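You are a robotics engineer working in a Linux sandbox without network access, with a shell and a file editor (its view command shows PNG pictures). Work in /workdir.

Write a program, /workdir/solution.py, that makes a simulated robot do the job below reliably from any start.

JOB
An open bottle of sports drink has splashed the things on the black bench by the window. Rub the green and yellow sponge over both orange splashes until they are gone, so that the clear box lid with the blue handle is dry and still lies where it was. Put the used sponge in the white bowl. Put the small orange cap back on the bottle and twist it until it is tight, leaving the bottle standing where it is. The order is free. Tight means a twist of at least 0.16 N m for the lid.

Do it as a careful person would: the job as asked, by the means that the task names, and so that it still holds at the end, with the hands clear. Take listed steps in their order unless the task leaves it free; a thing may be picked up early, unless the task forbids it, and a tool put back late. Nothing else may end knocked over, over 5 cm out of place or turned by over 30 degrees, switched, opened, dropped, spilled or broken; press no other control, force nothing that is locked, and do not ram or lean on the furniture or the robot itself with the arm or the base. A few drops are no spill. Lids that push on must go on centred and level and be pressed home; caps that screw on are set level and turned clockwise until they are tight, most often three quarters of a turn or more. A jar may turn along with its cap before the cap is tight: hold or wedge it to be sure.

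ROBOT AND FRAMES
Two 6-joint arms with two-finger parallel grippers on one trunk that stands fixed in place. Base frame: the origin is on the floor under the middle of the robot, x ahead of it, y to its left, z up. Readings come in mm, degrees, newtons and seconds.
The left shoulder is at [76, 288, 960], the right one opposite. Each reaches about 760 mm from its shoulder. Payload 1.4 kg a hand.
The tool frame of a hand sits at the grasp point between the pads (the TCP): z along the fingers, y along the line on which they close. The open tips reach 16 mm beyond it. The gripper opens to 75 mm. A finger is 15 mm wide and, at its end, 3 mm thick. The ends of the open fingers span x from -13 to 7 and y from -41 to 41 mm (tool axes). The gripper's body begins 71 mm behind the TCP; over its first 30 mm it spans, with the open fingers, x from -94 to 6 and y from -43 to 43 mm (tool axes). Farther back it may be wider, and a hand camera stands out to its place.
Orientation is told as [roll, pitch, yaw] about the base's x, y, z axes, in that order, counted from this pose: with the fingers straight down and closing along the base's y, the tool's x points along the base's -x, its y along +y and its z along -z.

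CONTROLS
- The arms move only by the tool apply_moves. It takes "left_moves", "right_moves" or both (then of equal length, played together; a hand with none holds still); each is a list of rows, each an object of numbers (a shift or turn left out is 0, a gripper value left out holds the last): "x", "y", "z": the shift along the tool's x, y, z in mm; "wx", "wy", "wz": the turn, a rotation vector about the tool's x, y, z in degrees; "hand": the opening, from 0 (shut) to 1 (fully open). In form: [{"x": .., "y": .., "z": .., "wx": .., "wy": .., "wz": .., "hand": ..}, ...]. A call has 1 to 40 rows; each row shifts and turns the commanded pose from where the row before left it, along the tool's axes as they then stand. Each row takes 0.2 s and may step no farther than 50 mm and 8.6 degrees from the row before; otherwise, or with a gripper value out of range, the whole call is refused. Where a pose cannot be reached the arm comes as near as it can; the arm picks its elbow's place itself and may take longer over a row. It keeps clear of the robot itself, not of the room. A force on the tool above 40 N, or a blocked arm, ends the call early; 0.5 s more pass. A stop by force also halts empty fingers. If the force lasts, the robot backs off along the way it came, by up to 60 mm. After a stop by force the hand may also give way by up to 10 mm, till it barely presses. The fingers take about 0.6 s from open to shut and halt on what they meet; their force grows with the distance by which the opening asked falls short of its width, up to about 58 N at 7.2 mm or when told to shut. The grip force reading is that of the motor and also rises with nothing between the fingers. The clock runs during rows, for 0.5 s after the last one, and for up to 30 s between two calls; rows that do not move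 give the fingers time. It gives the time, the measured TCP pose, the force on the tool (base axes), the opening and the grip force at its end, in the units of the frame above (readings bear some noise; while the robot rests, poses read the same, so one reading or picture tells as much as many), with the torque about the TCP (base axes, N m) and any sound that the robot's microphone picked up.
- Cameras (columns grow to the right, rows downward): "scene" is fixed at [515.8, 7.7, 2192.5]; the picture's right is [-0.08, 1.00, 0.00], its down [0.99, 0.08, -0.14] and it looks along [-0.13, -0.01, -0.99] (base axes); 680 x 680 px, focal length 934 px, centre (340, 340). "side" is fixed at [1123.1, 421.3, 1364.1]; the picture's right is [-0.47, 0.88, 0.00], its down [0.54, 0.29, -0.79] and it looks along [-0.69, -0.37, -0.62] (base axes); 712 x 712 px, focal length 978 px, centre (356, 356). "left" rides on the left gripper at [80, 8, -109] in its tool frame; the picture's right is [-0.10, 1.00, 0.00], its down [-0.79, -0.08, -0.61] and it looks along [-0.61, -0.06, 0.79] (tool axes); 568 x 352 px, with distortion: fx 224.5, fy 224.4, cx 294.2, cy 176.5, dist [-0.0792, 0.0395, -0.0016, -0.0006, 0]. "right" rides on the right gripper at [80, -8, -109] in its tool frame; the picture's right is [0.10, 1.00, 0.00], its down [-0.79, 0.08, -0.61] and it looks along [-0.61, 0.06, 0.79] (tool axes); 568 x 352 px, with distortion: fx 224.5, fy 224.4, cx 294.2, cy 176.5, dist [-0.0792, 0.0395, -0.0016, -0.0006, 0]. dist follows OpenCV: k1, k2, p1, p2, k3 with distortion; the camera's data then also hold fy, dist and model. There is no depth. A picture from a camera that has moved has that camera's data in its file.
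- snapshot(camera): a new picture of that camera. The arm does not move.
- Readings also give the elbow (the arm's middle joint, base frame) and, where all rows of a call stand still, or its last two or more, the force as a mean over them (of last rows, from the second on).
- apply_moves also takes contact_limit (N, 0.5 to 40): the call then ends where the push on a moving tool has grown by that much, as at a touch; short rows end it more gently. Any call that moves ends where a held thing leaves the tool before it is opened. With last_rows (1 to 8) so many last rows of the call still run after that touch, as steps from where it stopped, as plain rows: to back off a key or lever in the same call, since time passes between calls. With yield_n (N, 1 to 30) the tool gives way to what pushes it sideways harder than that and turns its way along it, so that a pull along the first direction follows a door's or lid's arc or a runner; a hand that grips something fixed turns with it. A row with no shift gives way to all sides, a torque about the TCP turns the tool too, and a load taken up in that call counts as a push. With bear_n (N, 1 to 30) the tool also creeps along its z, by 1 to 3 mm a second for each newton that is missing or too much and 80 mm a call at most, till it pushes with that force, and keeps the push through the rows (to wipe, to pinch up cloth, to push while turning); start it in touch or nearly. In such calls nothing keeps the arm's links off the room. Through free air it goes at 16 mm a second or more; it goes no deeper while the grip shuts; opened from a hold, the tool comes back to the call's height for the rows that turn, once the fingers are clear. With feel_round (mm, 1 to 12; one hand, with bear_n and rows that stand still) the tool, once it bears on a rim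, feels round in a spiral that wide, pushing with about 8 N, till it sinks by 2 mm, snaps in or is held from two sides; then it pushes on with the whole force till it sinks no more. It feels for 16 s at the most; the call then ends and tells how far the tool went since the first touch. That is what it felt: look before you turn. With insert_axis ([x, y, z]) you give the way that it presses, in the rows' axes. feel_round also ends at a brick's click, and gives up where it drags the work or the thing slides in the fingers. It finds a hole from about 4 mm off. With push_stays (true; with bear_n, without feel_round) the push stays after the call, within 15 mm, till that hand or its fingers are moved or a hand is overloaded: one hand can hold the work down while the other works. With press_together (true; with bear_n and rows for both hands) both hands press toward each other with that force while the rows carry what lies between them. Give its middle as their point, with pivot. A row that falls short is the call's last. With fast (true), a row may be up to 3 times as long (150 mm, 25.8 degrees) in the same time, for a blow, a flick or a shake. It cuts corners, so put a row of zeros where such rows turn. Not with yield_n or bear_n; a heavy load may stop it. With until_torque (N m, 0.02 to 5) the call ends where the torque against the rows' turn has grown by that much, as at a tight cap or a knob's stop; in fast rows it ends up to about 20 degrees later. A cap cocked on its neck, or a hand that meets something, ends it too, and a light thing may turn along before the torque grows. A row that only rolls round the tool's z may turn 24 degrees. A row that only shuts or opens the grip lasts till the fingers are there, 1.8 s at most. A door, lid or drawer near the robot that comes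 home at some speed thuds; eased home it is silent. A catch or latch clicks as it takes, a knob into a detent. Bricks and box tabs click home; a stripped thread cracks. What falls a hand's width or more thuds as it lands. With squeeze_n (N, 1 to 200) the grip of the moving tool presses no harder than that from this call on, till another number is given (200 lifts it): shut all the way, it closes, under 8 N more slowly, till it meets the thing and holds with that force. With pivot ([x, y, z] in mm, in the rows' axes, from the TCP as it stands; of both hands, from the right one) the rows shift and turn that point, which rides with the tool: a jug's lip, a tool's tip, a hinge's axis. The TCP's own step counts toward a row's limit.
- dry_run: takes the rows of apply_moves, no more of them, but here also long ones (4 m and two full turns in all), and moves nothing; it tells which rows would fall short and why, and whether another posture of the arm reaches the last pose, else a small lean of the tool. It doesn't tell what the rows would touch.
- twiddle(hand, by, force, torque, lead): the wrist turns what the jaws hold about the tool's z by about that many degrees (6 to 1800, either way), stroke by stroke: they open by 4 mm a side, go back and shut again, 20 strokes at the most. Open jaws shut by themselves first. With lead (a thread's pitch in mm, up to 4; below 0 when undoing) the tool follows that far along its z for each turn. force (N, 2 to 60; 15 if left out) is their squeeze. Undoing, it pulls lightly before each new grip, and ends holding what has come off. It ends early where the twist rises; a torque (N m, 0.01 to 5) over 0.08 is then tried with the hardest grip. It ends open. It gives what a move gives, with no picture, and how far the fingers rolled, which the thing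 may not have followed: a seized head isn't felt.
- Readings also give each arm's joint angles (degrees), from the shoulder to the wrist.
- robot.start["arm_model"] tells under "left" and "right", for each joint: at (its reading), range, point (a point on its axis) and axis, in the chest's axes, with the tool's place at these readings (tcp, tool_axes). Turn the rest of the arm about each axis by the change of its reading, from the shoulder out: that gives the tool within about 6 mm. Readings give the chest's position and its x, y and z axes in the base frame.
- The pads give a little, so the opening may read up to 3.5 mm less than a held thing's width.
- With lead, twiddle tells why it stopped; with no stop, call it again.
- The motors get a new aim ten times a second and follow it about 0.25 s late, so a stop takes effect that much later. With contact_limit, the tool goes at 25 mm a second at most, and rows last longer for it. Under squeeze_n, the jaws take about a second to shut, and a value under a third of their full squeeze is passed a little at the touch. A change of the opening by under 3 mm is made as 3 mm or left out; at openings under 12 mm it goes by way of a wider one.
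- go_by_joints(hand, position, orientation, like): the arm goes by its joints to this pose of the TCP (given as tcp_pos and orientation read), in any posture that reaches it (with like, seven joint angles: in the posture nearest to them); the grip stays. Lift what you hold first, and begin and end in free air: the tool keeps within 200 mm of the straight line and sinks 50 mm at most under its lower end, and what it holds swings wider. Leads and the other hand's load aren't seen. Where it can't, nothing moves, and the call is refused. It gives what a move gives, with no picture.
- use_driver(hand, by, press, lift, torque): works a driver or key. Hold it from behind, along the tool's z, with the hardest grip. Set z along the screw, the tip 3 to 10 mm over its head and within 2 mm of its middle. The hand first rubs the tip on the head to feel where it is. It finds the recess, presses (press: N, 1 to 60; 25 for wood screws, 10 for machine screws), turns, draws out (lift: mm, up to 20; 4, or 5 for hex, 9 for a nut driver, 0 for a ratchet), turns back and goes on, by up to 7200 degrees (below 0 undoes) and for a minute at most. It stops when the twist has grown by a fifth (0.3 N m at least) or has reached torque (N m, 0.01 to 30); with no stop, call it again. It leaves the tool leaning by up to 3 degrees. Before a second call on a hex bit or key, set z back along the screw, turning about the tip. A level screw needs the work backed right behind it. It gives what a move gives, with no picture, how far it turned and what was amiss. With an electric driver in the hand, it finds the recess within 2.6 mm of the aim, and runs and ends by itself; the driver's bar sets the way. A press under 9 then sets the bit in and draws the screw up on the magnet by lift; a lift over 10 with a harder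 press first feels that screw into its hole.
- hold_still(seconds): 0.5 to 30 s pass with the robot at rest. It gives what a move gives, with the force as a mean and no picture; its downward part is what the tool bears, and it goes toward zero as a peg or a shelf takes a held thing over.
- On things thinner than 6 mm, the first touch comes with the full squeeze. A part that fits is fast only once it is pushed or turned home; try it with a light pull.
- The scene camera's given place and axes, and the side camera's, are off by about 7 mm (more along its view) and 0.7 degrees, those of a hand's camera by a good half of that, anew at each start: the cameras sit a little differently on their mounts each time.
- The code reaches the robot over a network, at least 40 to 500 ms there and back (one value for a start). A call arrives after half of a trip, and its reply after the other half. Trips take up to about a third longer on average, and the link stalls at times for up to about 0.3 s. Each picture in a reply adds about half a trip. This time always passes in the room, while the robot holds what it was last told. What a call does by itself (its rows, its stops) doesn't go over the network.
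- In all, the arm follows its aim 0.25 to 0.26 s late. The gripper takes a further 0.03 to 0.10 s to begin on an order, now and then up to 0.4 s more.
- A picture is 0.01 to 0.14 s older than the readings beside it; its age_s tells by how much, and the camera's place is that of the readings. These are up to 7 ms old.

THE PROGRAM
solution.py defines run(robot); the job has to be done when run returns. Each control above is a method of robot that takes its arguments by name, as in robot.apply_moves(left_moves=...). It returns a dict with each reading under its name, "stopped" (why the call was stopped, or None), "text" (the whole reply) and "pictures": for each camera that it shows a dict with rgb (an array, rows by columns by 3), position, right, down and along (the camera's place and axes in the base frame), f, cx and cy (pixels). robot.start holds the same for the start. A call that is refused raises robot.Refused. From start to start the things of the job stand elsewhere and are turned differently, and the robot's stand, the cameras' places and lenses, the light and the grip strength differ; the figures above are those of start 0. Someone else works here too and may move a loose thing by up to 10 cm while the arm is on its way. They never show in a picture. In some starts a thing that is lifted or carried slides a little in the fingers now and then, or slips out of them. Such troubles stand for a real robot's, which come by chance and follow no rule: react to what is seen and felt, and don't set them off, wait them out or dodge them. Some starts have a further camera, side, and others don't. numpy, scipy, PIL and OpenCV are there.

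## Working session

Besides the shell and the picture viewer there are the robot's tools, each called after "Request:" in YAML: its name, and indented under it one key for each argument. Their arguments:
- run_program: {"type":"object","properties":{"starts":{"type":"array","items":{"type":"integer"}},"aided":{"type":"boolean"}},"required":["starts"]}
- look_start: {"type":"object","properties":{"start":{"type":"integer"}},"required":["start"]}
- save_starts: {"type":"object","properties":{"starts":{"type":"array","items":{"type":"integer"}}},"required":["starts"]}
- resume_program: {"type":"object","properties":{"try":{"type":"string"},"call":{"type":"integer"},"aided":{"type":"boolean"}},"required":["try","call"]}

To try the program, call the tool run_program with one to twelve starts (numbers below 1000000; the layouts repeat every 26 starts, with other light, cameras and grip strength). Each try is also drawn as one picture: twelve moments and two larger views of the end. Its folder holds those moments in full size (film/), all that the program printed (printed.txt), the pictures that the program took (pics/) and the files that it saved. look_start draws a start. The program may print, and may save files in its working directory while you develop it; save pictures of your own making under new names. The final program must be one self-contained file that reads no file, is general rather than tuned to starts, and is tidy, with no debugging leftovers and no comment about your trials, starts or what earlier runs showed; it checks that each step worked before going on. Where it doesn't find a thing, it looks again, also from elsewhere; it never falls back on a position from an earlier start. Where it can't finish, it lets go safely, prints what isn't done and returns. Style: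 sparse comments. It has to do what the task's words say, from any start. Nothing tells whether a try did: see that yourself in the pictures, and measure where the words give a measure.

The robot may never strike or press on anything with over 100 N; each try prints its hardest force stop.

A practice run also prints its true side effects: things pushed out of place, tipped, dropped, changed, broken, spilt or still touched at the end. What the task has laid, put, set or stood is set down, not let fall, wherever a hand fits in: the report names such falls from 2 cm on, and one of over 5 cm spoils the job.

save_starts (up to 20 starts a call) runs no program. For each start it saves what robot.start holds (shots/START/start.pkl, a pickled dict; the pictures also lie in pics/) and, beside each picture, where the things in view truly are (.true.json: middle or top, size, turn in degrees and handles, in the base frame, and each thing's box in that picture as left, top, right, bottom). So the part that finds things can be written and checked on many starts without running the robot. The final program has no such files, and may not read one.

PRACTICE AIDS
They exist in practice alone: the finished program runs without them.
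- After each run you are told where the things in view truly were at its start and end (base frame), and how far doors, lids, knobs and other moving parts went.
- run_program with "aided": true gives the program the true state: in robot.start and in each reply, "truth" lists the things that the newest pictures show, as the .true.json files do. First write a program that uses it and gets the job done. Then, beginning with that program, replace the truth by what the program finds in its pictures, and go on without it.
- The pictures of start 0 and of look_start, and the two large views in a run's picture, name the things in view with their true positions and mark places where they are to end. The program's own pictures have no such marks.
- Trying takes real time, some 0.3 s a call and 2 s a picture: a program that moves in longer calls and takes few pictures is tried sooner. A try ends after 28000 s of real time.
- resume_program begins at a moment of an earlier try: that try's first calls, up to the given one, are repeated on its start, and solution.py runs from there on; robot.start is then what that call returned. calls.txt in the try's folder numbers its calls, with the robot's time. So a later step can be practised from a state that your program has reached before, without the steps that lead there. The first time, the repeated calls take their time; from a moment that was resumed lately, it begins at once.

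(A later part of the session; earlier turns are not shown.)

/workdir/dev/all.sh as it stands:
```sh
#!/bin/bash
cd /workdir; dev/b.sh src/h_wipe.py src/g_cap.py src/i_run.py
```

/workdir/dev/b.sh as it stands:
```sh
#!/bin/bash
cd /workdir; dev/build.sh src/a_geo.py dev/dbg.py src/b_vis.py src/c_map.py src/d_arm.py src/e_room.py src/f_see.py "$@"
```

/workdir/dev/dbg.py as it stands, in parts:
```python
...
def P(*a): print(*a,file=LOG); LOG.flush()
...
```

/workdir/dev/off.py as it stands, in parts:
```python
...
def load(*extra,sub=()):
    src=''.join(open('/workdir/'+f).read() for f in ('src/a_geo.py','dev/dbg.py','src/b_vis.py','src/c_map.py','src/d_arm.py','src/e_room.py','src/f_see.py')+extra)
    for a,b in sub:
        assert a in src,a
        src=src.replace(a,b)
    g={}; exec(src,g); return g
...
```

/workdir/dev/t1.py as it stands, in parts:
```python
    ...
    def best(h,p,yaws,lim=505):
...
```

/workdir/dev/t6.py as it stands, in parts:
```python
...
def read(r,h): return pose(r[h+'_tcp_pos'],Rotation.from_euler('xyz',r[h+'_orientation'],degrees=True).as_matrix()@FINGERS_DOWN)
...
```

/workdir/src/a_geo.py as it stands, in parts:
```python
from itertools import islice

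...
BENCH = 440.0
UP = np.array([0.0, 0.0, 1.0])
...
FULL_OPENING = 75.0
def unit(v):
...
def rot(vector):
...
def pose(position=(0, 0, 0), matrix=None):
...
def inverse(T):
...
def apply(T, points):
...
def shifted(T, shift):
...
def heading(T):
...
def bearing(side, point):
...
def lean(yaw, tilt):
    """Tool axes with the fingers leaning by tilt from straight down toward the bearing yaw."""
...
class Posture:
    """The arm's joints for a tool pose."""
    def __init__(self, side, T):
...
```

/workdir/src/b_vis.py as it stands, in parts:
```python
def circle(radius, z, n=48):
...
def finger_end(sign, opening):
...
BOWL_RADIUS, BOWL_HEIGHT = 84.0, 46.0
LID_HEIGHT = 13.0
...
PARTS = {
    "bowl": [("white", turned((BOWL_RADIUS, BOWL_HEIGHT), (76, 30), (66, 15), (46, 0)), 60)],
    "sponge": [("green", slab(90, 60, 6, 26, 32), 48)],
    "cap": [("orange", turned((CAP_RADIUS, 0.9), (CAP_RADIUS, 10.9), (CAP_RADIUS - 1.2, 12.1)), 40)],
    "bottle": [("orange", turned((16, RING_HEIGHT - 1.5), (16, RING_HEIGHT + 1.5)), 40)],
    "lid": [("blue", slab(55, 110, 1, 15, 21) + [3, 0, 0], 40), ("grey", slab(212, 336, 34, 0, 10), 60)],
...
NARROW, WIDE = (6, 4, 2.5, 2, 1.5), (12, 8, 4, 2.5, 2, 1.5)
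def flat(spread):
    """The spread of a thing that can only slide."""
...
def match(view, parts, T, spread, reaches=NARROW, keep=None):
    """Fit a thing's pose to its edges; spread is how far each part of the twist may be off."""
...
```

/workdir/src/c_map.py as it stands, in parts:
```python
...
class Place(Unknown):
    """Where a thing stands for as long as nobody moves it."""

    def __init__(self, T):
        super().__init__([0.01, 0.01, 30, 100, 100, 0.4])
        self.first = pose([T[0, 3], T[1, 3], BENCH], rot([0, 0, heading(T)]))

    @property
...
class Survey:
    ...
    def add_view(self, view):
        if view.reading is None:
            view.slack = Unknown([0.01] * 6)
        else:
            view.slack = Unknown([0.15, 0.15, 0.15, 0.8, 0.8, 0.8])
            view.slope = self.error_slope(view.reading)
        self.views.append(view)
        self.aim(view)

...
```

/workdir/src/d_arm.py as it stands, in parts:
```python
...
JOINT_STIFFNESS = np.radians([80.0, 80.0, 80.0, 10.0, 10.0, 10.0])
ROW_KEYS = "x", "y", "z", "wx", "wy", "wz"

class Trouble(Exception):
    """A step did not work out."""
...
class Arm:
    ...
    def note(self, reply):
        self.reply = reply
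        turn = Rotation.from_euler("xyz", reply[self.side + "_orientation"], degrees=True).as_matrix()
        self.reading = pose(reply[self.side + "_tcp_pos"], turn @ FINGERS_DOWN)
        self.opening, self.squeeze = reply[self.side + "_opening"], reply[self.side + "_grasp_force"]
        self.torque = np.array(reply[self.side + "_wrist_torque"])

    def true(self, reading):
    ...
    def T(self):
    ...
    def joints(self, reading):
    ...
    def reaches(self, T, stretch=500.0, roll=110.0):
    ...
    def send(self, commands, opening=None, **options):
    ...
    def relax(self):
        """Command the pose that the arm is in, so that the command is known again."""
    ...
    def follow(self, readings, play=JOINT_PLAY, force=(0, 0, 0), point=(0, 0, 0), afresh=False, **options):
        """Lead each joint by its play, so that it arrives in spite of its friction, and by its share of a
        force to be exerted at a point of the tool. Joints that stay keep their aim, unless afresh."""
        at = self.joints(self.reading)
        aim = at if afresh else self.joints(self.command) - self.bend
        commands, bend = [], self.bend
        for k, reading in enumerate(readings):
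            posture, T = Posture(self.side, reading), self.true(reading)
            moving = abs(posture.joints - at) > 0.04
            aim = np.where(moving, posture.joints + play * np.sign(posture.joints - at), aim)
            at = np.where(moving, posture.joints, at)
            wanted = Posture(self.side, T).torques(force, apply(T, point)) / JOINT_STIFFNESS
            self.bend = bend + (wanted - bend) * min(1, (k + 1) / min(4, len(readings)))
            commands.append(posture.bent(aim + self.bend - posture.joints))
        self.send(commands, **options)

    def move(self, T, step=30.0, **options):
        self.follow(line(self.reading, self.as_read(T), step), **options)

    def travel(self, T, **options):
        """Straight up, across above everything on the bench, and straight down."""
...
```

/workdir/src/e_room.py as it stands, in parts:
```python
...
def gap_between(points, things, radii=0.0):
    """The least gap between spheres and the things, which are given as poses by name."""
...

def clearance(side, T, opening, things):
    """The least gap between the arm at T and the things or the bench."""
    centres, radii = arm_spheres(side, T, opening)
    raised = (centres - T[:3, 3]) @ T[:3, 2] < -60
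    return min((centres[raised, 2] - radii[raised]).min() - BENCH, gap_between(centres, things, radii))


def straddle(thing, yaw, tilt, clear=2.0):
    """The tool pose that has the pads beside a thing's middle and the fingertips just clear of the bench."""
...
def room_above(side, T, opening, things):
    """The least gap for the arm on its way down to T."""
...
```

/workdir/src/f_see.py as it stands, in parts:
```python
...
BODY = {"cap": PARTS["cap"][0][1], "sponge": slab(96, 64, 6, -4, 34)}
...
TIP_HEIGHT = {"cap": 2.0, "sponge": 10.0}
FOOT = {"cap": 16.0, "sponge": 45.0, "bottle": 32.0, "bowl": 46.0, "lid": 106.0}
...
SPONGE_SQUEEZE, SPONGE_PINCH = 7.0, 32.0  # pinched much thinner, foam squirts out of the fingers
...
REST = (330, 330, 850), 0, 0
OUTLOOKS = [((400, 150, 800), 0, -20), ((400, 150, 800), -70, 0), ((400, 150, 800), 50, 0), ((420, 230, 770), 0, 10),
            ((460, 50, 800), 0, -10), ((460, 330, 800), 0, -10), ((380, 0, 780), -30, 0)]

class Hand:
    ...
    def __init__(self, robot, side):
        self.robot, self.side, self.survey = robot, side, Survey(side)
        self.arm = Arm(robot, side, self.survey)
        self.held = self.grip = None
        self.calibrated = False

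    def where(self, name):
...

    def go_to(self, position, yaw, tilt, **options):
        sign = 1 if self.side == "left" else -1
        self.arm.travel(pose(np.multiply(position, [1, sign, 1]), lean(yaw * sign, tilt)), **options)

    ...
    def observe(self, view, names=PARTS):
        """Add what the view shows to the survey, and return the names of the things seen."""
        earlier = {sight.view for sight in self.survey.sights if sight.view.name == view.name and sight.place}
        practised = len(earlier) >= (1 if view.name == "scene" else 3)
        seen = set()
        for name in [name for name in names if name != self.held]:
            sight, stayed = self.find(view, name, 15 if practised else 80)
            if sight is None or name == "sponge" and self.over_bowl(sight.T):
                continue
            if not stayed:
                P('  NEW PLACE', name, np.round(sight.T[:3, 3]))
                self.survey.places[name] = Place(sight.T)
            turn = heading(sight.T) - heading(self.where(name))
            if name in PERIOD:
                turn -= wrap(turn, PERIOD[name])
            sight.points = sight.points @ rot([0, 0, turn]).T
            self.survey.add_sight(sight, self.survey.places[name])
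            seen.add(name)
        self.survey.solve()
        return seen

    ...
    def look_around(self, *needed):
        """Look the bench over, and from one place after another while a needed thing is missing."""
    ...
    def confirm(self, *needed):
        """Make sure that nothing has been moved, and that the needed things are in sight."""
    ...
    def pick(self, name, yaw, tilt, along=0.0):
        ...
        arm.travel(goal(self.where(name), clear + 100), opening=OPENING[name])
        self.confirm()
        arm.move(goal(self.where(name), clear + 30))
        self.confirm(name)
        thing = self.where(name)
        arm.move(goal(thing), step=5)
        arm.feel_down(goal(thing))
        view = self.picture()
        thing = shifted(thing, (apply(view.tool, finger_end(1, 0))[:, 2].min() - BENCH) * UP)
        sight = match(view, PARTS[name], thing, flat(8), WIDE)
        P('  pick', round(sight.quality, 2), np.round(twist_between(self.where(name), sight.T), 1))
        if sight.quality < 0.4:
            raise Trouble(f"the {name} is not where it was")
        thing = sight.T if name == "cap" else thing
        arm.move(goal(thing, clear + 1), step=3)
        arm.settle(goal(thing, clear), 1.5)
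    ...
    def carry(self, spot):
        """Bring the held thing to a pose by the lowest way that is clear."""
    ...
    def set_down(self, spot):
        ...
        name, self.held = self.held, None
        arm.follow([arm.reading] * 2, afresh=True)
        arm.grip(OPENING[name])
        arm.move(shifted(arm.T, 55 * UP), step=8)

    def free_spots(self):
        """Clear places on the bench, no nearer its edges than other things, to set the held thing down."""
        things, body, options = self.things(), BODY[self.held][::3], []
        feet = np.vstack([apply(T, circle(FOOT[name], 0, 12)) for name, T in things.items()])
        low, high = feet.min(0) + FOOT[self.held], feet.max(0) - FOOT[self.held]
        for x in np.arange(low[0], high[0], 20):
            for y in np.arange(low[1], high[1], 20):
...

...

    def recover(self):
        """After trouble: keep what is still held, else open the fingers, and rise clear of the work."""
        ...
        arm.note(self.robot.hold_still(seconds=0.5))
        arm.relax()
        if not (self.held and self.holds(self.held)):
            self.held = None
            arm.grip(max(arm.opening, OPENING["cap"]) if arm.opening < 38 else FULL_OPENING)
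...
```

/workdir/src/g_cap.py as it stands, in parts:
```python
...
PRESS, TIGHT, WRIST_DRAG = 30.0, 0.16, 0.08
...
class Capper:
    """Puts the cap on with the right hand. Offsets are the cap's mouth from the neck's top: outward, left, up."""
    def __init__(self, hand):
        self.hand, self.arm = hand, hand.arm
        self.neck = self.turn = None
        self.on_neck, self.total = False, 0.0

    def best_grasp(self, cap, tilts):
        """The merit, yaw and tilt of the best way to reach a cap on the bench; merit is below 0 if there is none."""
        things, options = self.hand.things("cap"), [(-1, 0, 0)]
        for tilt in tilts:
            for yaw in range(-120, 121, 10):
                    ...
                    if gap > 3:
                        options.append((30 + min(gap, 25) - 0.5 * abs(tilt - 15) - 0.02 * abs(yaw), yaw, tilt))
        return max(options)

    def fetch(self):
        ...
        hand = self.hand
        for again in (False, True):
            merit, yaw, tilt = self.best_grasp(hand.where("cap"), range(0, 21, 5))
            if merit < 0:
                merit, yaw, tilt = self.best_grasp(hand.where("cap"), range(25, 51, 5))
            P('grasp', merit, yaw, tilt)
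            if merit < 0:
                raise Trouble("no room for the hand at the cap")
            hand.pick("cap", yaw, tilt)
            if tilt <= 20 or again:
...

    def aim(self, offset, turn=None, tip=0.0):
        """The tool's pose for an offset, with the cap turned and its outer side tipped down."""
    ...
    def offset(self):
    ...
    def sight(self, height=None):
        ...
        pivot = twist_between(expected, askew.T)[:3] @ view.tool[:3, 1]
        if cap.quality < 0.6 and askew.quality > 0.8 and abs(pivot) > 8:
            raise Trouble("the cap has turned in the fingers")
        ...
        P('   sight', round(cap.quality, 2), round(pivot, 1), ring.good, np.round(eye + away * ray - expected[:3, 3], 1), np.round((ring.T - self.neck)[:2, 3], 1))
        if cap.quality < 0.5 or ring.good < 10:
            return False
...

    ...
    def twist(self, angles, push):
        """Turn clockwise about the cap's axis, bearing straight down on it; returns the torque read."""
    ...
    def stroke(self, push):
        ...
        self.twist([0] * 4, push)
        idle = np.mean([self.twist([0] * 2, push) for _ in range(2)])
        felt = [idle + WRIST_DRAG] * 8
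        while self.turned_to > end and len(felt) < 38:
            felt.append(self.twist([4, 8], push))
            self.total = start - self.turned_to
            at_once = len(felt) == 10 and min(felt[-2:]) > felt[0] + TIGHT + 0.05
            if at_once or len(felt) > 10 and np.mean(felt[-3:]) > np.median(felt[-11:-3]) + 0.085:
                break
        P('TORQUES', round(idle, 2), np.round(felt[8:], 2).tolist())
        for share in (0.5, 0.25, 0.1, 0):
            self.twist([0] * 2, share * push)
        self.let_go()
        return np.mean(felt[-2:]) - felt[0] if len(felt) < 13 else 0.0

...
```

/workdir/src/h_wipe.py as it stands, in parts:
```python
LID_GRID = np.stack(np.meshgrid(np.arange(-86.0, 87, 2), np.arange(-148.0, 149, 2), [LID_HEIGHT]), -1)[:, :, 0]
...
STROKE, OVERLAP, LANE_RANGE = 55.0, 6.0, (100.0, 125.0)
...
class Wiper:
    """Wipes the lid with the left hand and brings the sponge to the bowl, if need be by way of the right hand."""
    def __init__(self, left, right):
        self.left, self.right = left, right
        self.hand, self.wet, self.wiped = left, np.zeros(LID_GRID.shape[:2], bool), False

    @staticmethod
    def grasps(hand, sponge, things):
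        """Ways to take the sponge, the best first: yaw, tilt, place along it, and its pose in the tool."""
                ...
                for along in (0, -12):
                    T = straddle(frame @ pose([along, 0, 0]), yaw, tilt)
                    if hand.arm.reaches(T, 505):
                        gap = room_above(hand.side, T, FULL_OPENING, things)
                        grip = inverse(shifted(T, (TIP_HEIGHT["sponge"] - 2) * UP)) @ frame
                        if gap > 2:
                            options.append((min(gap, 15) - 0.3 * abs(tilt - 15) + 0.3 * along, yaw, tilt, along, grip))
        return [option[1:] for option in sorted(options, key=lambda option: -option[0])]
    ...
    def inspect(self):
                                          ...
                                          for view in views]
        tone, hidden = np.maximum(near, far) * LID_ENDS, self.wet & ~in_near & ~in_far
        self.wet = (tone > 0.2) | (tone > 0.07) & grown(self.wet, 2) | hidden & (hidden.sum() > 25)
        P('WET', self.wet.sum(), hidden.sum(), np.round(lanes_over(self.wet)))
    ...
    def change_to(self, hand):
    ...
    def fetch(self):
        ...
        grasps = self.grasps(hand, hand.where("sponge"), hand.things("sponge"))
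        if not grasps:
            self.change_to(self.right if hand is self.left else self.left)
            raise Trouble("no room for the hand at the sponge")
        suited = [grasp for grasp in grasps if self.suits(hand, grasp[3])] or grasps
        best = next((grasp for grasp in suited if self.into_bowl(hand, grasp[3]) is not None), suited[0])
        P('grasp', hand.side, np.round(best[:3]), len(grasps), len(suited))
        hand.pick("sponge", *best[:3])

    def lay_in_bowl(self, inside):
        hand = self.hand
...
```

```bash
cd /workdir; for f in runs/0{26,27,28,29,30,31,32}_*/log.txt; do grep -m1 "   sight" $f | sed 's/   sight [0-9.]* [-0-9.]* [0-9]* //; s/\] .*/]/' | tr -s ' ' | tr '\n' ' '; done; echo; grep -l "not in the fingers\|held thing left" runs/*/log.txt | tr '\n' ' '; cd dev; cat > t27.py <<'E'
from off import load
g=load(); globals().update(g)
for o in OUTLOOKS+[((430,250,830),0,25),REST]:
    p=Posture('left',pose(o[0],lean(o[1],o[2]))); print(o,round(p.stretch),p.joints.round())
E
python t27.py
```

```text
[-0.2 -0.1 -0. ] [-0.3 0. 0.1] [ 0.4 -2. -1.5] [ 0.1 -0. -0.2] [-0.2 -0.2 -0.3] [-0.1 0. 0. ] [-0. -0.1 -0.2] [ 0.1 -0.8 -1. ] [-0. 0. 0.] [ 0.3 -0.2 -0.2] [-0.4 -0.1 0. ] [ 0.2 -1.2 -1.4] [-0.1 0.1 0. ] [ 0. 0. -0.] [-0.1 0.1 0.1] [-0.4 0.1 0.1] [-0.3 0.3 0.4] 
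runs/019_start3/log.txt runs/026_start18/log.txt runs/031_start2/log.txt ((400, 150, 800), 0, -20) 470 [-19.  60.  63.  77.  -6. -18.]
((400, 150, 800), -70, 0) 392 [-28.  39.  95.  46.   0.  42.]
((400, 150, 800), 50, 0) 375 [-18.  35. 101.  44.   0. -68.]
((420, 230, 770), 0, 10) 353 [-11.  36. 108.  27.   2. -10.]
((460, 50, 800), 0, -10) 530 [-28.  82.  14.  93.  -5. -28.]
((460, 330, 800), 0, -10) 471 [ 4. 58. 62. 70.  1.  4.]
((380, 0, 780), -30, 0) 466 [-42.  58.  65.  58.   0. -12.]
((430, 250, 830), 0, 25) 311 [ -8.  19. 120.  17.   4.  -8.]
((330, 330, 850), 0, 0) 323 [  5.  17. 116.  47.   0.   5.]grep: runs/027_*/log.txt: No such file or directory
grep: runs/028_*/log.txt: No such file or directory
grep: runs/029_*/log.txt: No such file or directory
```

```bash
cd /workdir; cat > dev/ed.py <<'E'
def sub(f,a,b):
    f='/workdir/src/'+f
    s=open(f).read(); assert s.count(a)==1,(f,a,s.count(a)); open(f,'w').write(s.replace(a,b))
E
cd dev; python - <<'E'
from ed import sub
f='c_map.py'
sub(f,'''    def __init__(self, T):
        super().__init__([0.01, 0.01, 30, 100, 100, 0.4])
        self.first = pose([T[0, 3], T[1, 3], BENCH], rot([0, 0, heading(T)]))
''','''    def __init__(self, T, level=BENCH):
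        super().__init__([0.01, 0.01, 30, 100, 100, 0.4])
        self.level, self.first = level, pose([T[0, 3], T[1, 3], level], rot([0, 0, heading(T)]))
''')
sub(f,'''        self.views.append(view)
''','''        for old in self.views[:-2]:
            old.rgb = old.colour = old.clear = None
        self.views.append(view)
''')
f='d_arm.py'
sub(f,'''ROW_KEYS =''','''MOST_BEND = np.array([8.6, 8.6, 8.6, 15.0, 15.0, 15.0])  # led much farther, the arm counts as blocked
ROW_KEYS =''')
sub(f,'''        self.torque = np.array(reply[self.side + "_wrist_torque"])
''','''        self.force, self.torque = reply[self.side + "_contact_force"], reply[self.side + "_wrist_torque"]
''')
sub(f,'''/ JOINT_STIFFNESS
''','''/ JOINT_STIFFNESS
            wanted /= max(1, max(abs(wanted) / MOST_BEND))
''')
sub(f,'''        self.send(commands, **options)

''','''        self.send(commands, **options)
        if np.linalg.norm((self.reading - readings[-1])[:3, 3]) > 25:
            raise Trouble("the hand is not where it was sent")

''')
f='e_room.py'
sub(f,'''def clearance(''','''def hidden(eye, points, things):
    """Which of the points the things hide from the eye."""
    return np.array([gap_between(np.linspace(point, eye, 40), things) < 1 for point in points])


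def clearance(''')
f='f_see.py'
sub(f,'''            ((460, 50, 800), 0, -10), ((460, 330, 800), 0, -10), ((380, 0, 780), -30, 0)]''',
'''            ((450, 350, 790), 20, -5), ((390, 10, 780), -20, 5), ((490, 170, 780), 0, 5)]
SHOVE = 30.0''')
sub(f,'self.calibrated = False\n','self.calibrated = self.shoved = False\n')
sub(f,'''    def go_to(self''','''    def level_under(self, T):
        on_lid = "lid" in self.survey.places and gap_between(T[None, :3, 3] * [1, 1, 0] + BENCH * UP,
                                                             {"lid": self.where("lid")}) < 0
        return BENCH + LID_HEIGHT * on_lid

    def go_to(self''')
sub(f,'''self.survey.places[name] = Place(sight.T)''','''self.survey.places[name] = Place(sight.T, self.level_under(sight.T) if name in BODY else BENCH)''')
sub(f,'''        thing = shifted(thing, (apply(view.tool, finger_end(1, 0))[:, 2].min() - BENCH) * UP)
        sight = match(view, PARTS[name], thing, flat(8), WIDE)
''','''        thing = shifted(thing, (apply(view.tool, finger_end(1, 0))[:, 2].min() - self.survey.places[name].level) * UP)
        sight = match(view, PARTS[name], thing, flat(8), WIDE,
                      lambda rim: ~hidden(view.T[:3, 3], rim, self.things(name, "lid")))
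''')
sub(f,'''    def free_spots(self):
        """Clear places on the bench, no nearer its edges than other things, to set the held thing down."""
        things, body, options = self.things(), BODY[self.held][::3], []
        feet = np.vstack([apply(T, circle(FOOT[name], 0, 12)) for name, T in things.items()])
        low, high = feet.min(0) + FOOT[self.held], feet.max(0) - FOOT[self.held]
''','''    def bounds(self, name):
        """Between these corners a thing stands no nearer the bench's edges than the others do."""
        if not self.things():
            raise Trouble("the bench is not to be seen")
        feet = np.vstack([apply(T, circle(FOOT[other], 0, 12))[:, :2] for other, T in self.things().items()])
        return feet.min(0) + FOOT[name], feet.max(0) - FOOT[name]

    def free_spots(self):
        """Clear places on the bench to set the held thing down."""
        things, body, options = self.things(), BODY[self.held][::3], []
        low, high = self.bounds(self.held)
''')
sub(f,'''    def recover(self):''','''    def shove_path(self, way):
        """The tool's poses before and after it has pushed the bowl along by its rim, or None."""
        bowl, others = self.where("bowl"), self.things("bowl")
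        rim = bowl[:3, 3] - BOWL_RADIUS * way + (BOWL_HEIGHT - 4) * UP
        for swing, tilt in product((0, -45, 45, -90, 90), range(0, 41, 10)):
            start = pose(rim, lean(bearing(self.side, rim) + swing, tilt))
            while room_above(self.side, start, 0, {"bowl": bowl}) < 8 and np.linalg.norm(start[:3, 3] - rim) < 40:
                start = shifted(start, -2 * way)
            ends = start, shifted(start, (SHOVE + 8) * way)
            if np.linalg.norm(start[:3, 3] - rim) < 40 and all(
                    self.arm.reaches(T) and room_above(self.side, T, 0, others) > 8 for T in ends):
                return ends

    def make_room(self, name, merit):
        """Nudge the bowl, just once, to where merit(things) rates the grasp at a thing best."""
        bowl, (low, high), options = self.where("bowl"), self.bounds("bowl"), []
        for way in circle(1, 0, 18):
            moved = shifted(bowl, SHOVE * way)
            if (np.all(low - 10 < moved[:2, 3]) and np.all(moved[:2, 3] < high + 10)
                    and gap_between(apply(moved, PARTS["bowl"][0][1]), self.things("bowl")) > 5):
                options.append((merit({**self.things(name), "bowl": moved}), way))
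        paths = (self.shove_path(way) for rating, way in sorted(options, key=lambda option: -option[0]) if rating > 0)
        path = None if self.shoved else next(filter(None, paths), None)
        if path is None:
            raise Trouble(f"no room for the hand at the {name}")
        start, end = path
        P('SHOVE', np.round(start[:3, 3]), np.round(end[:3, 3]), [(round(r), w[:2].round(1)) for r, w in options])
        self.arm.travel(shifted(start, 50 * UP), opening=0)
        self.confirm()
        self.arm.move(start, step=8)
        self.shoved = True
        del self.survey.places["bowl"]
        self.arm.move(end, step=4)
        self.arm.move(start, step=8)
        self.go_to(*OUTLOOKS[0], opening=FULL_OPENING)
        self.look_around(name, "bowl")

    def recover(self):''')
sub(f,'''        arm.relax()
        if not (self.held''','''        arm.relax()
        self.survey.places = {name: Place(place.T, place.level) for name, place in self.survey.places.items()}
        if not (self.held''')
sub('a_geo.py','import islice','import islice, product')
f='g_cap.py'
sub(f,'''    def best_grasp(self, cap, tilts):
        """The merit, yaw and tilt of the best way to reach a cap on the bench; merit is below 0 if there is none."""
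        things, options = self.hand.things("cap"), [(-1, 0, 0)]
''','''    def best_grasp(self, cap, tilts, things=None):
        """The merit, yaw and tilt of the best way to reach a cap on the bench; merit is below 0 if there is none."""
        things, options = things or self.hand.things("cap"), [(-1, 0, 0)]
''')
sub(f,'''                        options.append((30 + min(gap, 25) - 0.5 * abs(tilt - 15) - 0.02 * abs(yaw), yaw, tilt))
''','''                        blind = hidden(apply(T, self.arm.mount[:3, 3]), apply(cap, circle(16, 3, 6)), things).mean()
                        merit = 30 + min(gap, 25) - 0.5 * abs(tilt - 15) - 0.02 * abs(yaw) - 12 * blind
                        options.append((merit, yaw, tilt))
''')
sub(f,'''        for again in (False, True):
            merit, yaw, tilt = self.best_grasp(hand.where("cap"), range(0, 21, 5))
            if merit < 0:
                merit, yaw, tilt = self.best_grasp(hand.where("cap"), range(25, 51, 5))
''','''        for again in (False, True):
            cap = hand.where("cap")
            if self.best_grasp(cap, range(0, 51, 5))[0] < 0:
                hand.make_room("cap", lambda things: self.best_grasp(cap, range(0, 51, 10), things)[0])
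            merit, yaw, tilt = self.best_grasp(hand.where("cap"), range(0, 21, 5))
            if merit < 0:
                merit, yaw, tilt = self.best_grasp(hand.where("cap"), range(25, 51, 5))
''')
sub(f,'''        if cap.quality < 0.6 and askew.quality > 0.8 and abs(pivot) > 8:''','''        if cap.quality < 0.6 and askew.quality > 0.8 and abs(pivot) > 11:''')
sub(f,'''        if cap.quality < 0.5 or ring.good < 10:''','''        if max(cap.quality, askew.quality - 0.2) < 0.5 or ring.good < 10:''')
sub(f,'''afresh=True)
        return self.arm.torque[2]
''','''afresh=True)
        if push >= PRESS and self.arm.force[2] < 10 or np.linalg.norm(self.offset[:2]) > 30:
            raise Trouble("the push on the cap has given way")
        return self.arm.torque[2]
''')
f='h_wipe.py'
sub(f,'''                    T = straddle(frame @ pose([along, 0, 0]), yaw, tilt)
                    if hand.arm.reaches(T, 505):
                        gap = room_above(hand.side, T, FULL_OPENING, things)
                        grip = inverse(shifted(T, (TIP_HEIGHT["sponge"] - 2) * UP)) @ frame
''','''                    T = straddle(frame @ pose([along, 0, 0]), yaw, tilt)
                    if hand.arm.reaches(T, 505):
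                        grasp = shifted(T, (TIP_HEIGHT["sponge"] - 2) * UP)
                        gap = room_above(hand.side, grasp if T[2, 3] > BENCH + 25 else T, FULL_OPENING, things)
                        grip = inverse(grasp) @ frame
''')
sub(f,'T[2, 3] > BENCH + 25','frame[2, 3] > BENCH + 5')
sub(f,'''        if not grasps:
            self.change_to(self.right if hand is self.left else self.left)
            raise Trouble("no room for the hand at the sponge")
''','''        if not grasps:
            other, sponge = self.right if hand is self.left else self.left, hand.where("sponge")
            if self.grasps(other, sponge, hand.things("sponge")) and not self.swapped:
                self.swapped = True
                self.change_to(other)
            else:
                hand.make_room("sponge", lambda things: len(self.grasps(hand, sponge, things)))
            raise Trouble("no room for the hand at the sponge")
''')
sub(f,'''np.zeros(LID_GRID.shape[:2], bool), False
''','''np.zeros(LID_GRID.shape[:2], bool), False
        self.swapped = False
''')
E
python - <<'E'
import re
s=open('/workdir/src/h_wipe.py').read()
s=s.replace('tone, hidden = np','tone, unseen = np').replace('| hidden & (hidden.sum() > 25)','| unseen & (unseen.sum() > 25)').replace("hidden.sum()","unseen.sum()")
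open('/workdir/src/h_wipe.py','w').write(s)
E
grep -n "hidden\|unseen" ../src/*.py | cut -c1-140; ./all.sh; cat off.py; python t27.py
```

```text
../src/e_room.py:51:def hidden(eye, points, things):
../src/f_see.py:180:                      lambda rim: ~hidden(view.T[:3, 3], rim, self.things(name, "lid")))
../src/g_cap.py:24:                        blind = hidden(apply(T, self.arm.mount[:3, 3]), apply(cap, circle(16, 3, 6)), things).mean()
../src/h_wipe.py:86:        """Note which points of the lid are wet. Where it was wet, a faint tint counts, and so does being hidden."""
../src/h_wipe.py:93:        tone, unseen = np.maximum(near, far) * LID_ENDS, self.wet & ~in_near & ~in_far
../src/h_wipe.py:94:        self.wet = (tone > 0.2) | (tone > 0.07) & grown(self.wet, 2) | unseen & (unseen.sum() > 25)
../src/h_wipe.py:95:        P('WET', self.wet.sum(), unseen.sum(), np.round(lanes_over(self.wet)))
1557 solution.py
import sys,os
os.chdir('/workdir/dev')
def load(*extra,sub=()):
    src=''.join(open('/workdir/'+f).read() for f in ('src/a_geo.py','dev/dbg.py','src/b_vis.py','src/c_map.py','src/d_arm.py','src/e_room.py','src/f_see.py')+extra)
    for a,b in sub:
        assert a in src,a
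        src=src.replace(a,b)
    g={}; exec(src,g); return g
class Feed:
    """replays snapshots only"""
    def __init__(s,R):
        s.R=R; s.start=R[0][2]; s.i=0; s.truth={}; s.see(s.start); s.last=s.start
    def see(s,r):
        for t in r.get('truth') or []: s.truth[t['name']]=t
    def step(s,L):
        while True:
            s.i+=1; n,k,r=s.R[s.i]; s.see(r)
            if n=='snapshot': s.pic=r; return
            s.last=r
            for a in L.arms.values(): a.note(r)
    def snapshot(s,camera): return s.pic
((400, 150, 800), 0, -20) 470 [-19.  60.  63.  77.  -6. -18.]
((400, 150, 800), -70, 0) 392 [-28.  39.  95.  46.   0.  42.]
((400, 150, 800), 50, 0) 375 [-18.  35. 101.  44.   0. -68.]
((420, 230, 770), 0, 10) 353 [-11.  36. 108.  27.   2. -10.]
((450, 350, 790), 20, -5) 442 [  9.  51.  76.  58.  -1. -11.]
((390, 10, 780), -20, 5) 445 [-40.  52.  75.  49.   2. -20.]
((490, 170, 780), 0, 5) 456 [-16.  55.  70.  51.   1. -16.]
((430, 250, 830), 0, 25) 311 [ -8.  19. 120.  17.   4.  -8.]
((330, 330, 850), 0, 0) 323 [  5.  17. 116.  47.   0.   5.]
```

Request:
run_program:
  starts: [2,107,113,114,116,137]
  aided: true

```text
start 2: the program ran to its end; ended at 406 s after 266 calls; force stops 0; side effects: none; picture: runs/033_start2/film.png
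truly, at the start (base frame, mm): sponge middle [447.0, 146.0, 456.0]; plastic bowl middle [441.0, -18.0, 463.0], turned 92.0 degrees; orange sports drink bottle middle [397.0, -209.0, 546.0], turned 55.0 degrees; bench box carry handle middle [483.0, 380.0, 458.0], turned to -0.0 degrees (shut 0.0, open 92.0); box lid middle [470.0, 380.0, 447.0], turned 90.0 degrees
truly, at the end (base frame, mm): sponge middle [441.0, -17.0, 463.0]; plastic bowl middle [441.0, -18.0, 463.0], turned 92.0 degrees; orange sports drink bottle middle [392.0, -213.0, 546.0], turned 46.0 degrees; lid middle [392.0, -213.0, 650.0], turned 115.0 degrees; bench box carry handle middle [483.0, 380.0, 458.0], turned to -0.0 degrees (shut 0.0, open 92.0); box lid middle [470.0, 380.0, 447.0], turned 90.0 degrees
truly, parts that move: bench box carry handle turns from 0 (shut) to 92 (open) degrees: -0 at the start, -0 to -0 on the way, -0 at the end; bench box left latch turns from 0 (shut) to 150 (open) degrees: 148 at the start, 148 to 148 on the way, 148 at the end

start 107: the program ran to its end; ended at 502 s after 291 calls; force stops 0; side effects: none; picture: runs/033_start107/film.png
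truly, at the start (base frame, mm): sponge middle [448.0, 71.0, 456.0]; plastic bowl middle [451.0, -83.0, 463.0], turned 1.0 degrees; orange sports drink bottle middle [503.0, -317.0, 546.0], turned -159.0 degrees; lid middle [580.0, -200.0, 447.0], turned 90.0 degrees
truly, at the end (base frame, mm): sponge middle [449.0, -79.0, 464.0]; plastic bowl middle [449.0, -81.0, 463.0], turned 2.0 degrees; orange sports drink bottle middle [496.0, -318.0, 546.0], turned 162.0 degrees; lid middle [496.0, -318.0, 650.0], turned 161.0 degrees; bench box carry handle middle [533.0, 330.0, 458.0], turned to -0.0 degrees (shut 0.0, open 92.0); box lid middle [520.0, 330.0, 447.0], turned 90.0 degrees
truly, parts that move: bench box carry handle turns from 0 (shut) to 92 (open) degrees: -0 at the start, -0 to -0 on the way, -0 at the end; bench box right latch turns from 0 (shut) to 150 (open) degrees: 148 at the start, 148 to 148 on the way, 148 at the end; bench box left latch turns from 0 (shut) to 150 (open) degrees: 148 at the start, 148 to 148 on the way, 148 at the end

start 113: the program ran to its end; ended at 349 s after 240 calls; force stops 0; side effects: none; picture: runs/033_start113/film.png
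truly, at the start (base frame, mm): sponge middle [439.0, 28.0, 456.0]; plastic bowl middle [452.0, -124.0, 463.0], turned 172.0 degrees; orange sports drink bottle middle [406.0, -277.0, 546.0], turned -30.0 degrees; lid middle [480.0, -250.0, 447.0], turned 90.0 degrees; bench box carry handle middle [433.0, 280.0, 458.0], turned to -0.0 degrees (shut 0.0, open 92.0); box lid middle [420.0, 280.0, 447.0], turned 90.0 degrees
truly, at the end (base frame, mm): sponge middle [450.0, -119.0, 464.0]; plastic bowl middle [451.0, -123.0, 463.0], turned 173.0 degrees; orange sports drink bottle middle [403.0, -277.0, 546.0], turned -44.0 degrees; lid middle [403.0, -277.0, 650.0], turned -76.0 degrees; bench box carry handle middle [433.0, 280.0, 458.0], turned to -0.0 degrees (shut 0.0, open 92.0); box lid middle [420.0, 280.0, 447.0], turned 90.0 degrees; storage box middle [420.0, 600.0, 520.0], turned 180.0 degrees
truly, parts that move: bench box carry handle turns from 0 (shut) to 92 (open) degrees: -0 at the start, -0 to -0 on the way, -0 at the end; bench box left latch turns from 0 (shut) to 150 (open) degrees: 148 at the start, 148 to 148 on the way, 148 at the end; bench box right latch turns from 0 (shut) to 150 (open) degrees: 148 at the start, 148 to 148 on the way, 148 at the end

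start 114: the program ran to its end; ended at 341 s after 238 calls; force stops 0; side effects: none; picture: runs/033_start114/film.png
truly, at the start (base frame, mm): sponge middle [427.0, 144.0, 456.0]; plastic bowl middle [470.0, -10.0, 463.0], turned 90.0 degrees; orange sports drink bottle middle [408.0, -163.0, 546.0], turned -115.0 degrees; lid middle [530.0, -150.0, 447.0], turned 90.0 degrees
truly, at the end (base frame, mm): sponge middle [471.0, -10.0, 463.0]; plastic bowl middle [471.0, -11.0, 463.0], turned 90.0 degrees; orange sports drink bottle middle [405.0, -165.0, 546.0], turned -117.0 degrees; lid middle [405.0, -165.0, 650.0], turned -114.0 degrees; bench box carry handle middle [483.0, 380.0, 458.0], turned to -0.0 degrees (shut 0.0, open 92.0); box lid middle [470.0, 380.0, 447.0], turned 90.0 degrees
truly, parts that move: bench box carry handle turns from 0 (shut) to 92 (open) degrees: -0 at the start, -0 to -0 on the way, -0 at the end; bench box left latch turns from 0 (shut) to 150 (open) degrees: 148 at the start, 148 to 148 on the way, 148 at the end

start 116: the program ran to its end; ended at 342 s after 239 calls; force stops 0; side effects: none; picture: runs/033_start116/film.png
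truly, at the start (base frame, mm): sponge middle [470.0, 50.0, 456.0]; plastic bowl middle [477.0, -106.0, 463.0], turned -84.0 degrees; orange sports drink bottle middle [379.0, -306.0, 546.0], turned -130.0 degrees; lid middle [530.0, -250.0, 447.0], turned 90.0 degrees
truly, at the end (base frame, mm): sponge middle [475.0, -100.0, 464.0]; plastic bowl middle [476.0, -105.0, 463.0], turned -83.0 degrees; orange sports drink bottle middle [375.0, -305.0, 546.0], turned -133.0 degrees; lid middle [375.0, -305.0, 650.0], turned -81.0 degrees; bench box carry handle middle [483.0, 280.0, 458.0], turned to -0.0 degrees (shut 0.0, open 92.0); box lid middle [470.0, 280.0, 447.0], turned 90.0 degrees
truly, parts that move: bench box carry handle turns from 0 (shut) to 92 (open) degrees: -0 at the start, -0 to -0 on the way, -0 at the end; bench box right latch turns from 0 (shut) to 150 (open) degrees: 148 at the start, 148 to 148 on the way, 148 at the end; bench box left latch turns from 0 (shut) to 150 (open) degrees: 148 at the start, 148 to 148 on the way, 148 at the end

start 137: the program ran to its end; ended at 463 s after 275 calls; force stops 0; side effects: none; picture: runs/033_start137/film.png
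truly, at the start (base frame, mm): sponge middle [384.0, 141.0, 456.0]; plastic bowl middle [420.0, -10.0, 463.0], turned 90.0 degrees; orange sports drink bottle middle [365.0, -169.0, 546.0], turned -76.0 degrees; bench box carry handle middle [433.0, 380.0, 458.0], turned to -0.0 degrees (shut 0.0, open 92.0); box lid middle [420.0, 380.0, 447.0], turned 90.0 degrees; lid middle [480.0, -150.0, 447.0], turned 90.0 degrees
truly, at the end (base frame, mm): sponge middle [421.0, -9.0, 463.0]; plastic bowl middle [420.0, -10.0, 463.0], turned 90.0 degrees; orange sports drink bottle middle [354.0, -175.0, 546.0], turned -120.0 degrees; lid middle [354.0, -175.0, 650.0], turned -75.0 degrees; bench box carry handle middle [433.0, 380.0, 458.0], turned to -0.0 degrees (shut 0.0, open 92.0); box lid middle [420.0, 380.0, 447.0], turned 90.0 degrees
truly, parts that move: bench box carry handle turns from 0 (shut) to 92 (open) degrees: -0 at the start, -0 to -0 on the way, -0 at the end; bench box right latch turns from 0 (shut) to 150 (open) degrees: 148 at the start, 148 to 148 on the way, 148 at the end; bench box left latch turns from 0 (shut) to 150 (open) degrees: 148 at the start, 148 to 148 on the way, 148 at the end
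```

```bash
cd /workdir; cat > dev/s.sh <<'E'
#!/bin/bash
for d in /workdir/runs/$1_*; do echo -n "${d##*start}: "; grep -h "^TROUBLE\|^WET\|^STROKE\|^SEAT\|^IN BOWL\|^grasp\|^PASS\|^relay\|^SHOVE\|^FAULT" $d/log.txt | sed -E 's/([0-9]\.[0-9]{2})[0-9]+/\1/g; s/^(WET [0-9]+).*/\1/; s/^SEAT ([0-9]) False.*/s/; s/^SEAT ([0-9]) True.*/S/; s/STROKE/st/; s/IN BOWL/B/; s/grasp/g/' | cut -c1-56 | tr -s ' ' | tr '\n' ';' | cut -c1-600; echo; done
E
chmod +x dev/s.sh; dev/s.sh 033; grep -h TORQUES runs/033_start107/log.txt runs/033_start137/log.txt runs/033_start113/log.txt runs/033_start2/log.txt | sed 's/0\././g; s/,//g'
```

```text
107: WET 733;g left [46. 30. 0.] 22 7;WET 1194;WET 0;B 0.17 -0.01;g 44.8 10 35;relay 53.8 [ 433.75 -232.72];g 53.8 60 15;s;S;st 166 0.0;st 270 0.0;st 290 0.14;st 310 0.22;

113: WET 999;g left [ 7. 40. 0.] 14 14;WET 1235;WET 0;B 0.14 -0.0;g 33.86 -30 0;s;S;st 165 0.0;st 266 0.0;st 285 0.25;

114: WET 454;g left [337. 20. 0.] 20 17;WET 1180;WET 0;B 0.25 -0.0;g 50.15 40 20;s;S;st 167 0.0;st 258 0.0;st 271 0.26;

116: WET 990;g left [270. 35. -12.] 9 9;WET 1360;WET 0;B 0.15 -0.0;g 54.6 -20 15;s;S;st 166 0.0;st 256 0.0;st 275 0.22;

137: WET 978;g left [27. 15. 0.] 20 18;WET 1299;WET 0;B 0.25 -0.0;g 54.2 -40 15;s;S;st 160 0.0;st 265 0.0;st 286 0.12;st 305 0.15;st 317 0.32;

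2: WET 872;g left [345. 15. 0.] 19 16;WET 1191;WET 0;B 0.25 -0.01;g 46.3 60 30;relay 53.46 [ 508.58 -181.21];g 47.53 50 15;s;S;st 162 0.0;st 265 0.0;st 278 0.3;

TORQUES .1 [.13 .14 .09 .17 .19 .09 .16 .13 .05 .1 .05 .03 .08 .06 .09 .0 -.01 -.02 -.01 .0 -.03 -.01]
TORQUES .11 [.19 .19 .13 .2 .17 .13 .17 .13 .08 .18 .22 .21 .27 .29]
TORQUES .12 [.38 .28 .38]
TORQUES .08 [.36 .38 .37]
TORQUES -.02 [.07 .06 .12 .1 .07 .09 .1 .11 .09 .06 .09 .04 .02 .04 .08 .11 .12 .09 .09 .08 .05]
TORQUES .01 [.08 .09 .05 .0 .09 .06 .07 .07 .11 .07 .07 .17 .12 .23]
TORQUES .08 [.3 .34 .23]
TORQUES .09 [.38 .3 .35]
TORQUES -.01 [.43 .36]
TORQUES -.05 [.0 .06 .11 .03 .12 .09 .07 .07 .07 .14 .14 .11 .11 .11 .13 .12 .13 .17 .14 .17 .12 .12]
TORQUES -.06 [.06 .05 .02 .05 .05 .09 .09 .13 .09 .13 .09 .12 .25 .22]
TORQUES -.01 [.26 .3 .35]
TORQUES .03 [.12 .12 .09 .12 .14 .1 .09 .11 .12 .09 .08 .09 .07 .08 .12 .07 .05 .04 .06 -.02 -.03]
TORQUES .07 [.09 .15 .12 .08 .12 .13 .13 .1 .12 .09 .16 .19 .26 .31]
TORQUES .01 [.38 .39]
```

```bash
cd /workdir/dev; python - <<'E'
from ed import sub
f='g_cap.py'
sub(f,'''        idle = np.mean([self.twist([0] * 2, push) for _ in range(2)])
        felt = [idle + WRIST_DRAG] * 8
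        while self.turned_to > end and len(felt) < 38:
            felt.append(self.twist([4, 8], push))
            self.total = start - self.turned_to
            at_once = len(felt) == 10 and min(felt[-2:]) > felt[0] + TIGHT + 0.05
            if at_once or len(felt) > 10 and np.mean(felt[-3:]) > np.median(felt[-11:-3]) + 0.085:
                break
        P('TORQUES', round(idle, 2), np.round(felt[8:], 2).tolist())
''','''        idle = np.mean([self.twist([0] * 2, push) for _ in range(2)])
        drag, felt = idle + WRIST_DRAG if self.drag is None else self.drag, []
        while self.turned_to > end and len(felt) < 30:
            felt.append(self.twist([4, 8], push))
            self.total = start - self.turned_to
            usual = np.median(([max(drag, idle + WRIST_DRAG)] * 8 + felt)[-11:-3])
            at_once = len(felt) == 2 and np.mean(felt) > drag + TIGHT + 0.05
            if at_once or len(felt) > 2 and np.mean(felt[-3:]) > usual + 0.085:
                break
        P('TORQUES', round(idle, 2), round(drag, 2), np.round(felt, 2).tolist())
        if len(felt) > 7 and start > 180:
            self.drag = np.mean(felt[:5])
''')
sub(f,'''return np.mean(felt[-2:]) - felt[0] if len(felt) < 13 else 0.0''','''return np.mean(sorted(felt)[-2:]) - drag if 1 < len(felt) < 5 else 0.0''')
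sub(f,'self.neck = self.turn = None','self.neck = self.turn = self.drag = None')
E
cat > fault.py <<'E'


import os
def pick_fault():
    for f in open('/workdir/dev/faults.txt').read().split():
        try:
            os.close(os.open('/workdir/dev/taken/' + f, os.O_CREAT | os.O_EXCL)); return f
        except FileExistsError: pass
FAULT = pick_fault(); P('FAULT', FAULT); FIRED = []
def slip(hand):
    FIRED.append(1); P('FAULT fired')
    back = SPONGE_PINCH if hand.held == 'sponge' else 0
    hand.arm.grip(75 if hand.held == 'sponge' else 45); hand.arm.grip(back)
def after(cls, name, when, do):
    old = getattr(cls, name); count = []
    def new(s, *a, **k):
        r = old(s, *a, **k); count.append(1)
        if not FIRED and when(s, len(count)): do(s)
        return r
    setattr(cls, name, new)
def before(cls, name, do):
    old = getattr(cls, name)
    def new(s, *a, **k):
        if not FIRED: do(s)
        return old(s, *a, **k)
    setattr(cls, name, new)
kind = (FAULT or '-')[0]
if kind == 'a': after(Wiper, 'stroke', lambda s, n: n == 1, lambda s: slip(s.hand))
if kind == 'b': after(Hand, 'carry', lambda s, n: n == 1, slip)
if kind == 'c':
    def mid(s):
        h = s.hand; T = h.arm.T @ h.grip; B = h.where('bowl')
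        h.carry(pose([*(0.42 * T + 0.58 * B)[:2, 3], BENCH + 70], T[:3, :3])); slip(h)
    before(Wiper, 'lay_in_bowl', mid)
if kind == 'd': after(Hand, 'pick', lambda s, n: s.held == 'cap', lambda s: (s.arm.move(shifted(s.arm.T, 100 * UP)), slip(s)))
if kind == 'e': after(Capper, 'find_neck', lambda s, n: True, lambda s: (s.arm.move(s.aim([-40, 50, 35])), slip(s.hand)))
if kind == 'f':
    def crowd(s):
        FIRED.append(1); h = s.hand; h.look_around('cap', 'bowl')
        for _ in range(2):
            d = (h.where('cap') - h.where('bowl'))[:3, 3]
            if np.linalg.norm(d) < 118: break
            path = h.shove_path(unit(d)); P('FAULT crowd', np.linalg.norm(d).round(), path is not None)
            if path is None: break
            h.arm.travel(path[0], opening=0); del h.survey.places['bowl']; h.arm.move(path[1], step=4); h.arm.move(path[0], step=8)
            h.go_to(*OUTLOOKS[0], opening=75); h.look_around('cap', 'bowl')
    before(Capper, 'work', crowd)
if kind == 'g':
    old_into = Wiper.into_bowl
    Wiper.into_bowl = lambda s, hand, grip: None if hand is s.left else old_into(s, hand, grip)
if kind in 'def': Wiper.work = lambda s: None
if kind in 'abcg': Capper.work = lambda s: None
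E
cat > f.sh <<'E'
#!/bin/bash
cd /workdir; rm -rf dev/taken; mkdir -m 777 dev/taken; echo "$@" > dev/faults.txt; dev/b.sh src/h_wipe.py src/g_cap.py src/i_run.py dev/fault.py
E
chmod +x f.sh; ./f.sh a b c g d e f1 f2
```

```text
1612 solution.py
```

```bash
cd /workdir/dev; python - <<'E'
from ed import sub
sub('g_cap.py','if len(felt) > 7 and start > 180:','if len(felt) > 7:')
E
./f.sh f1 f2 a b c g d e
```

```text
1612 solution.py
```

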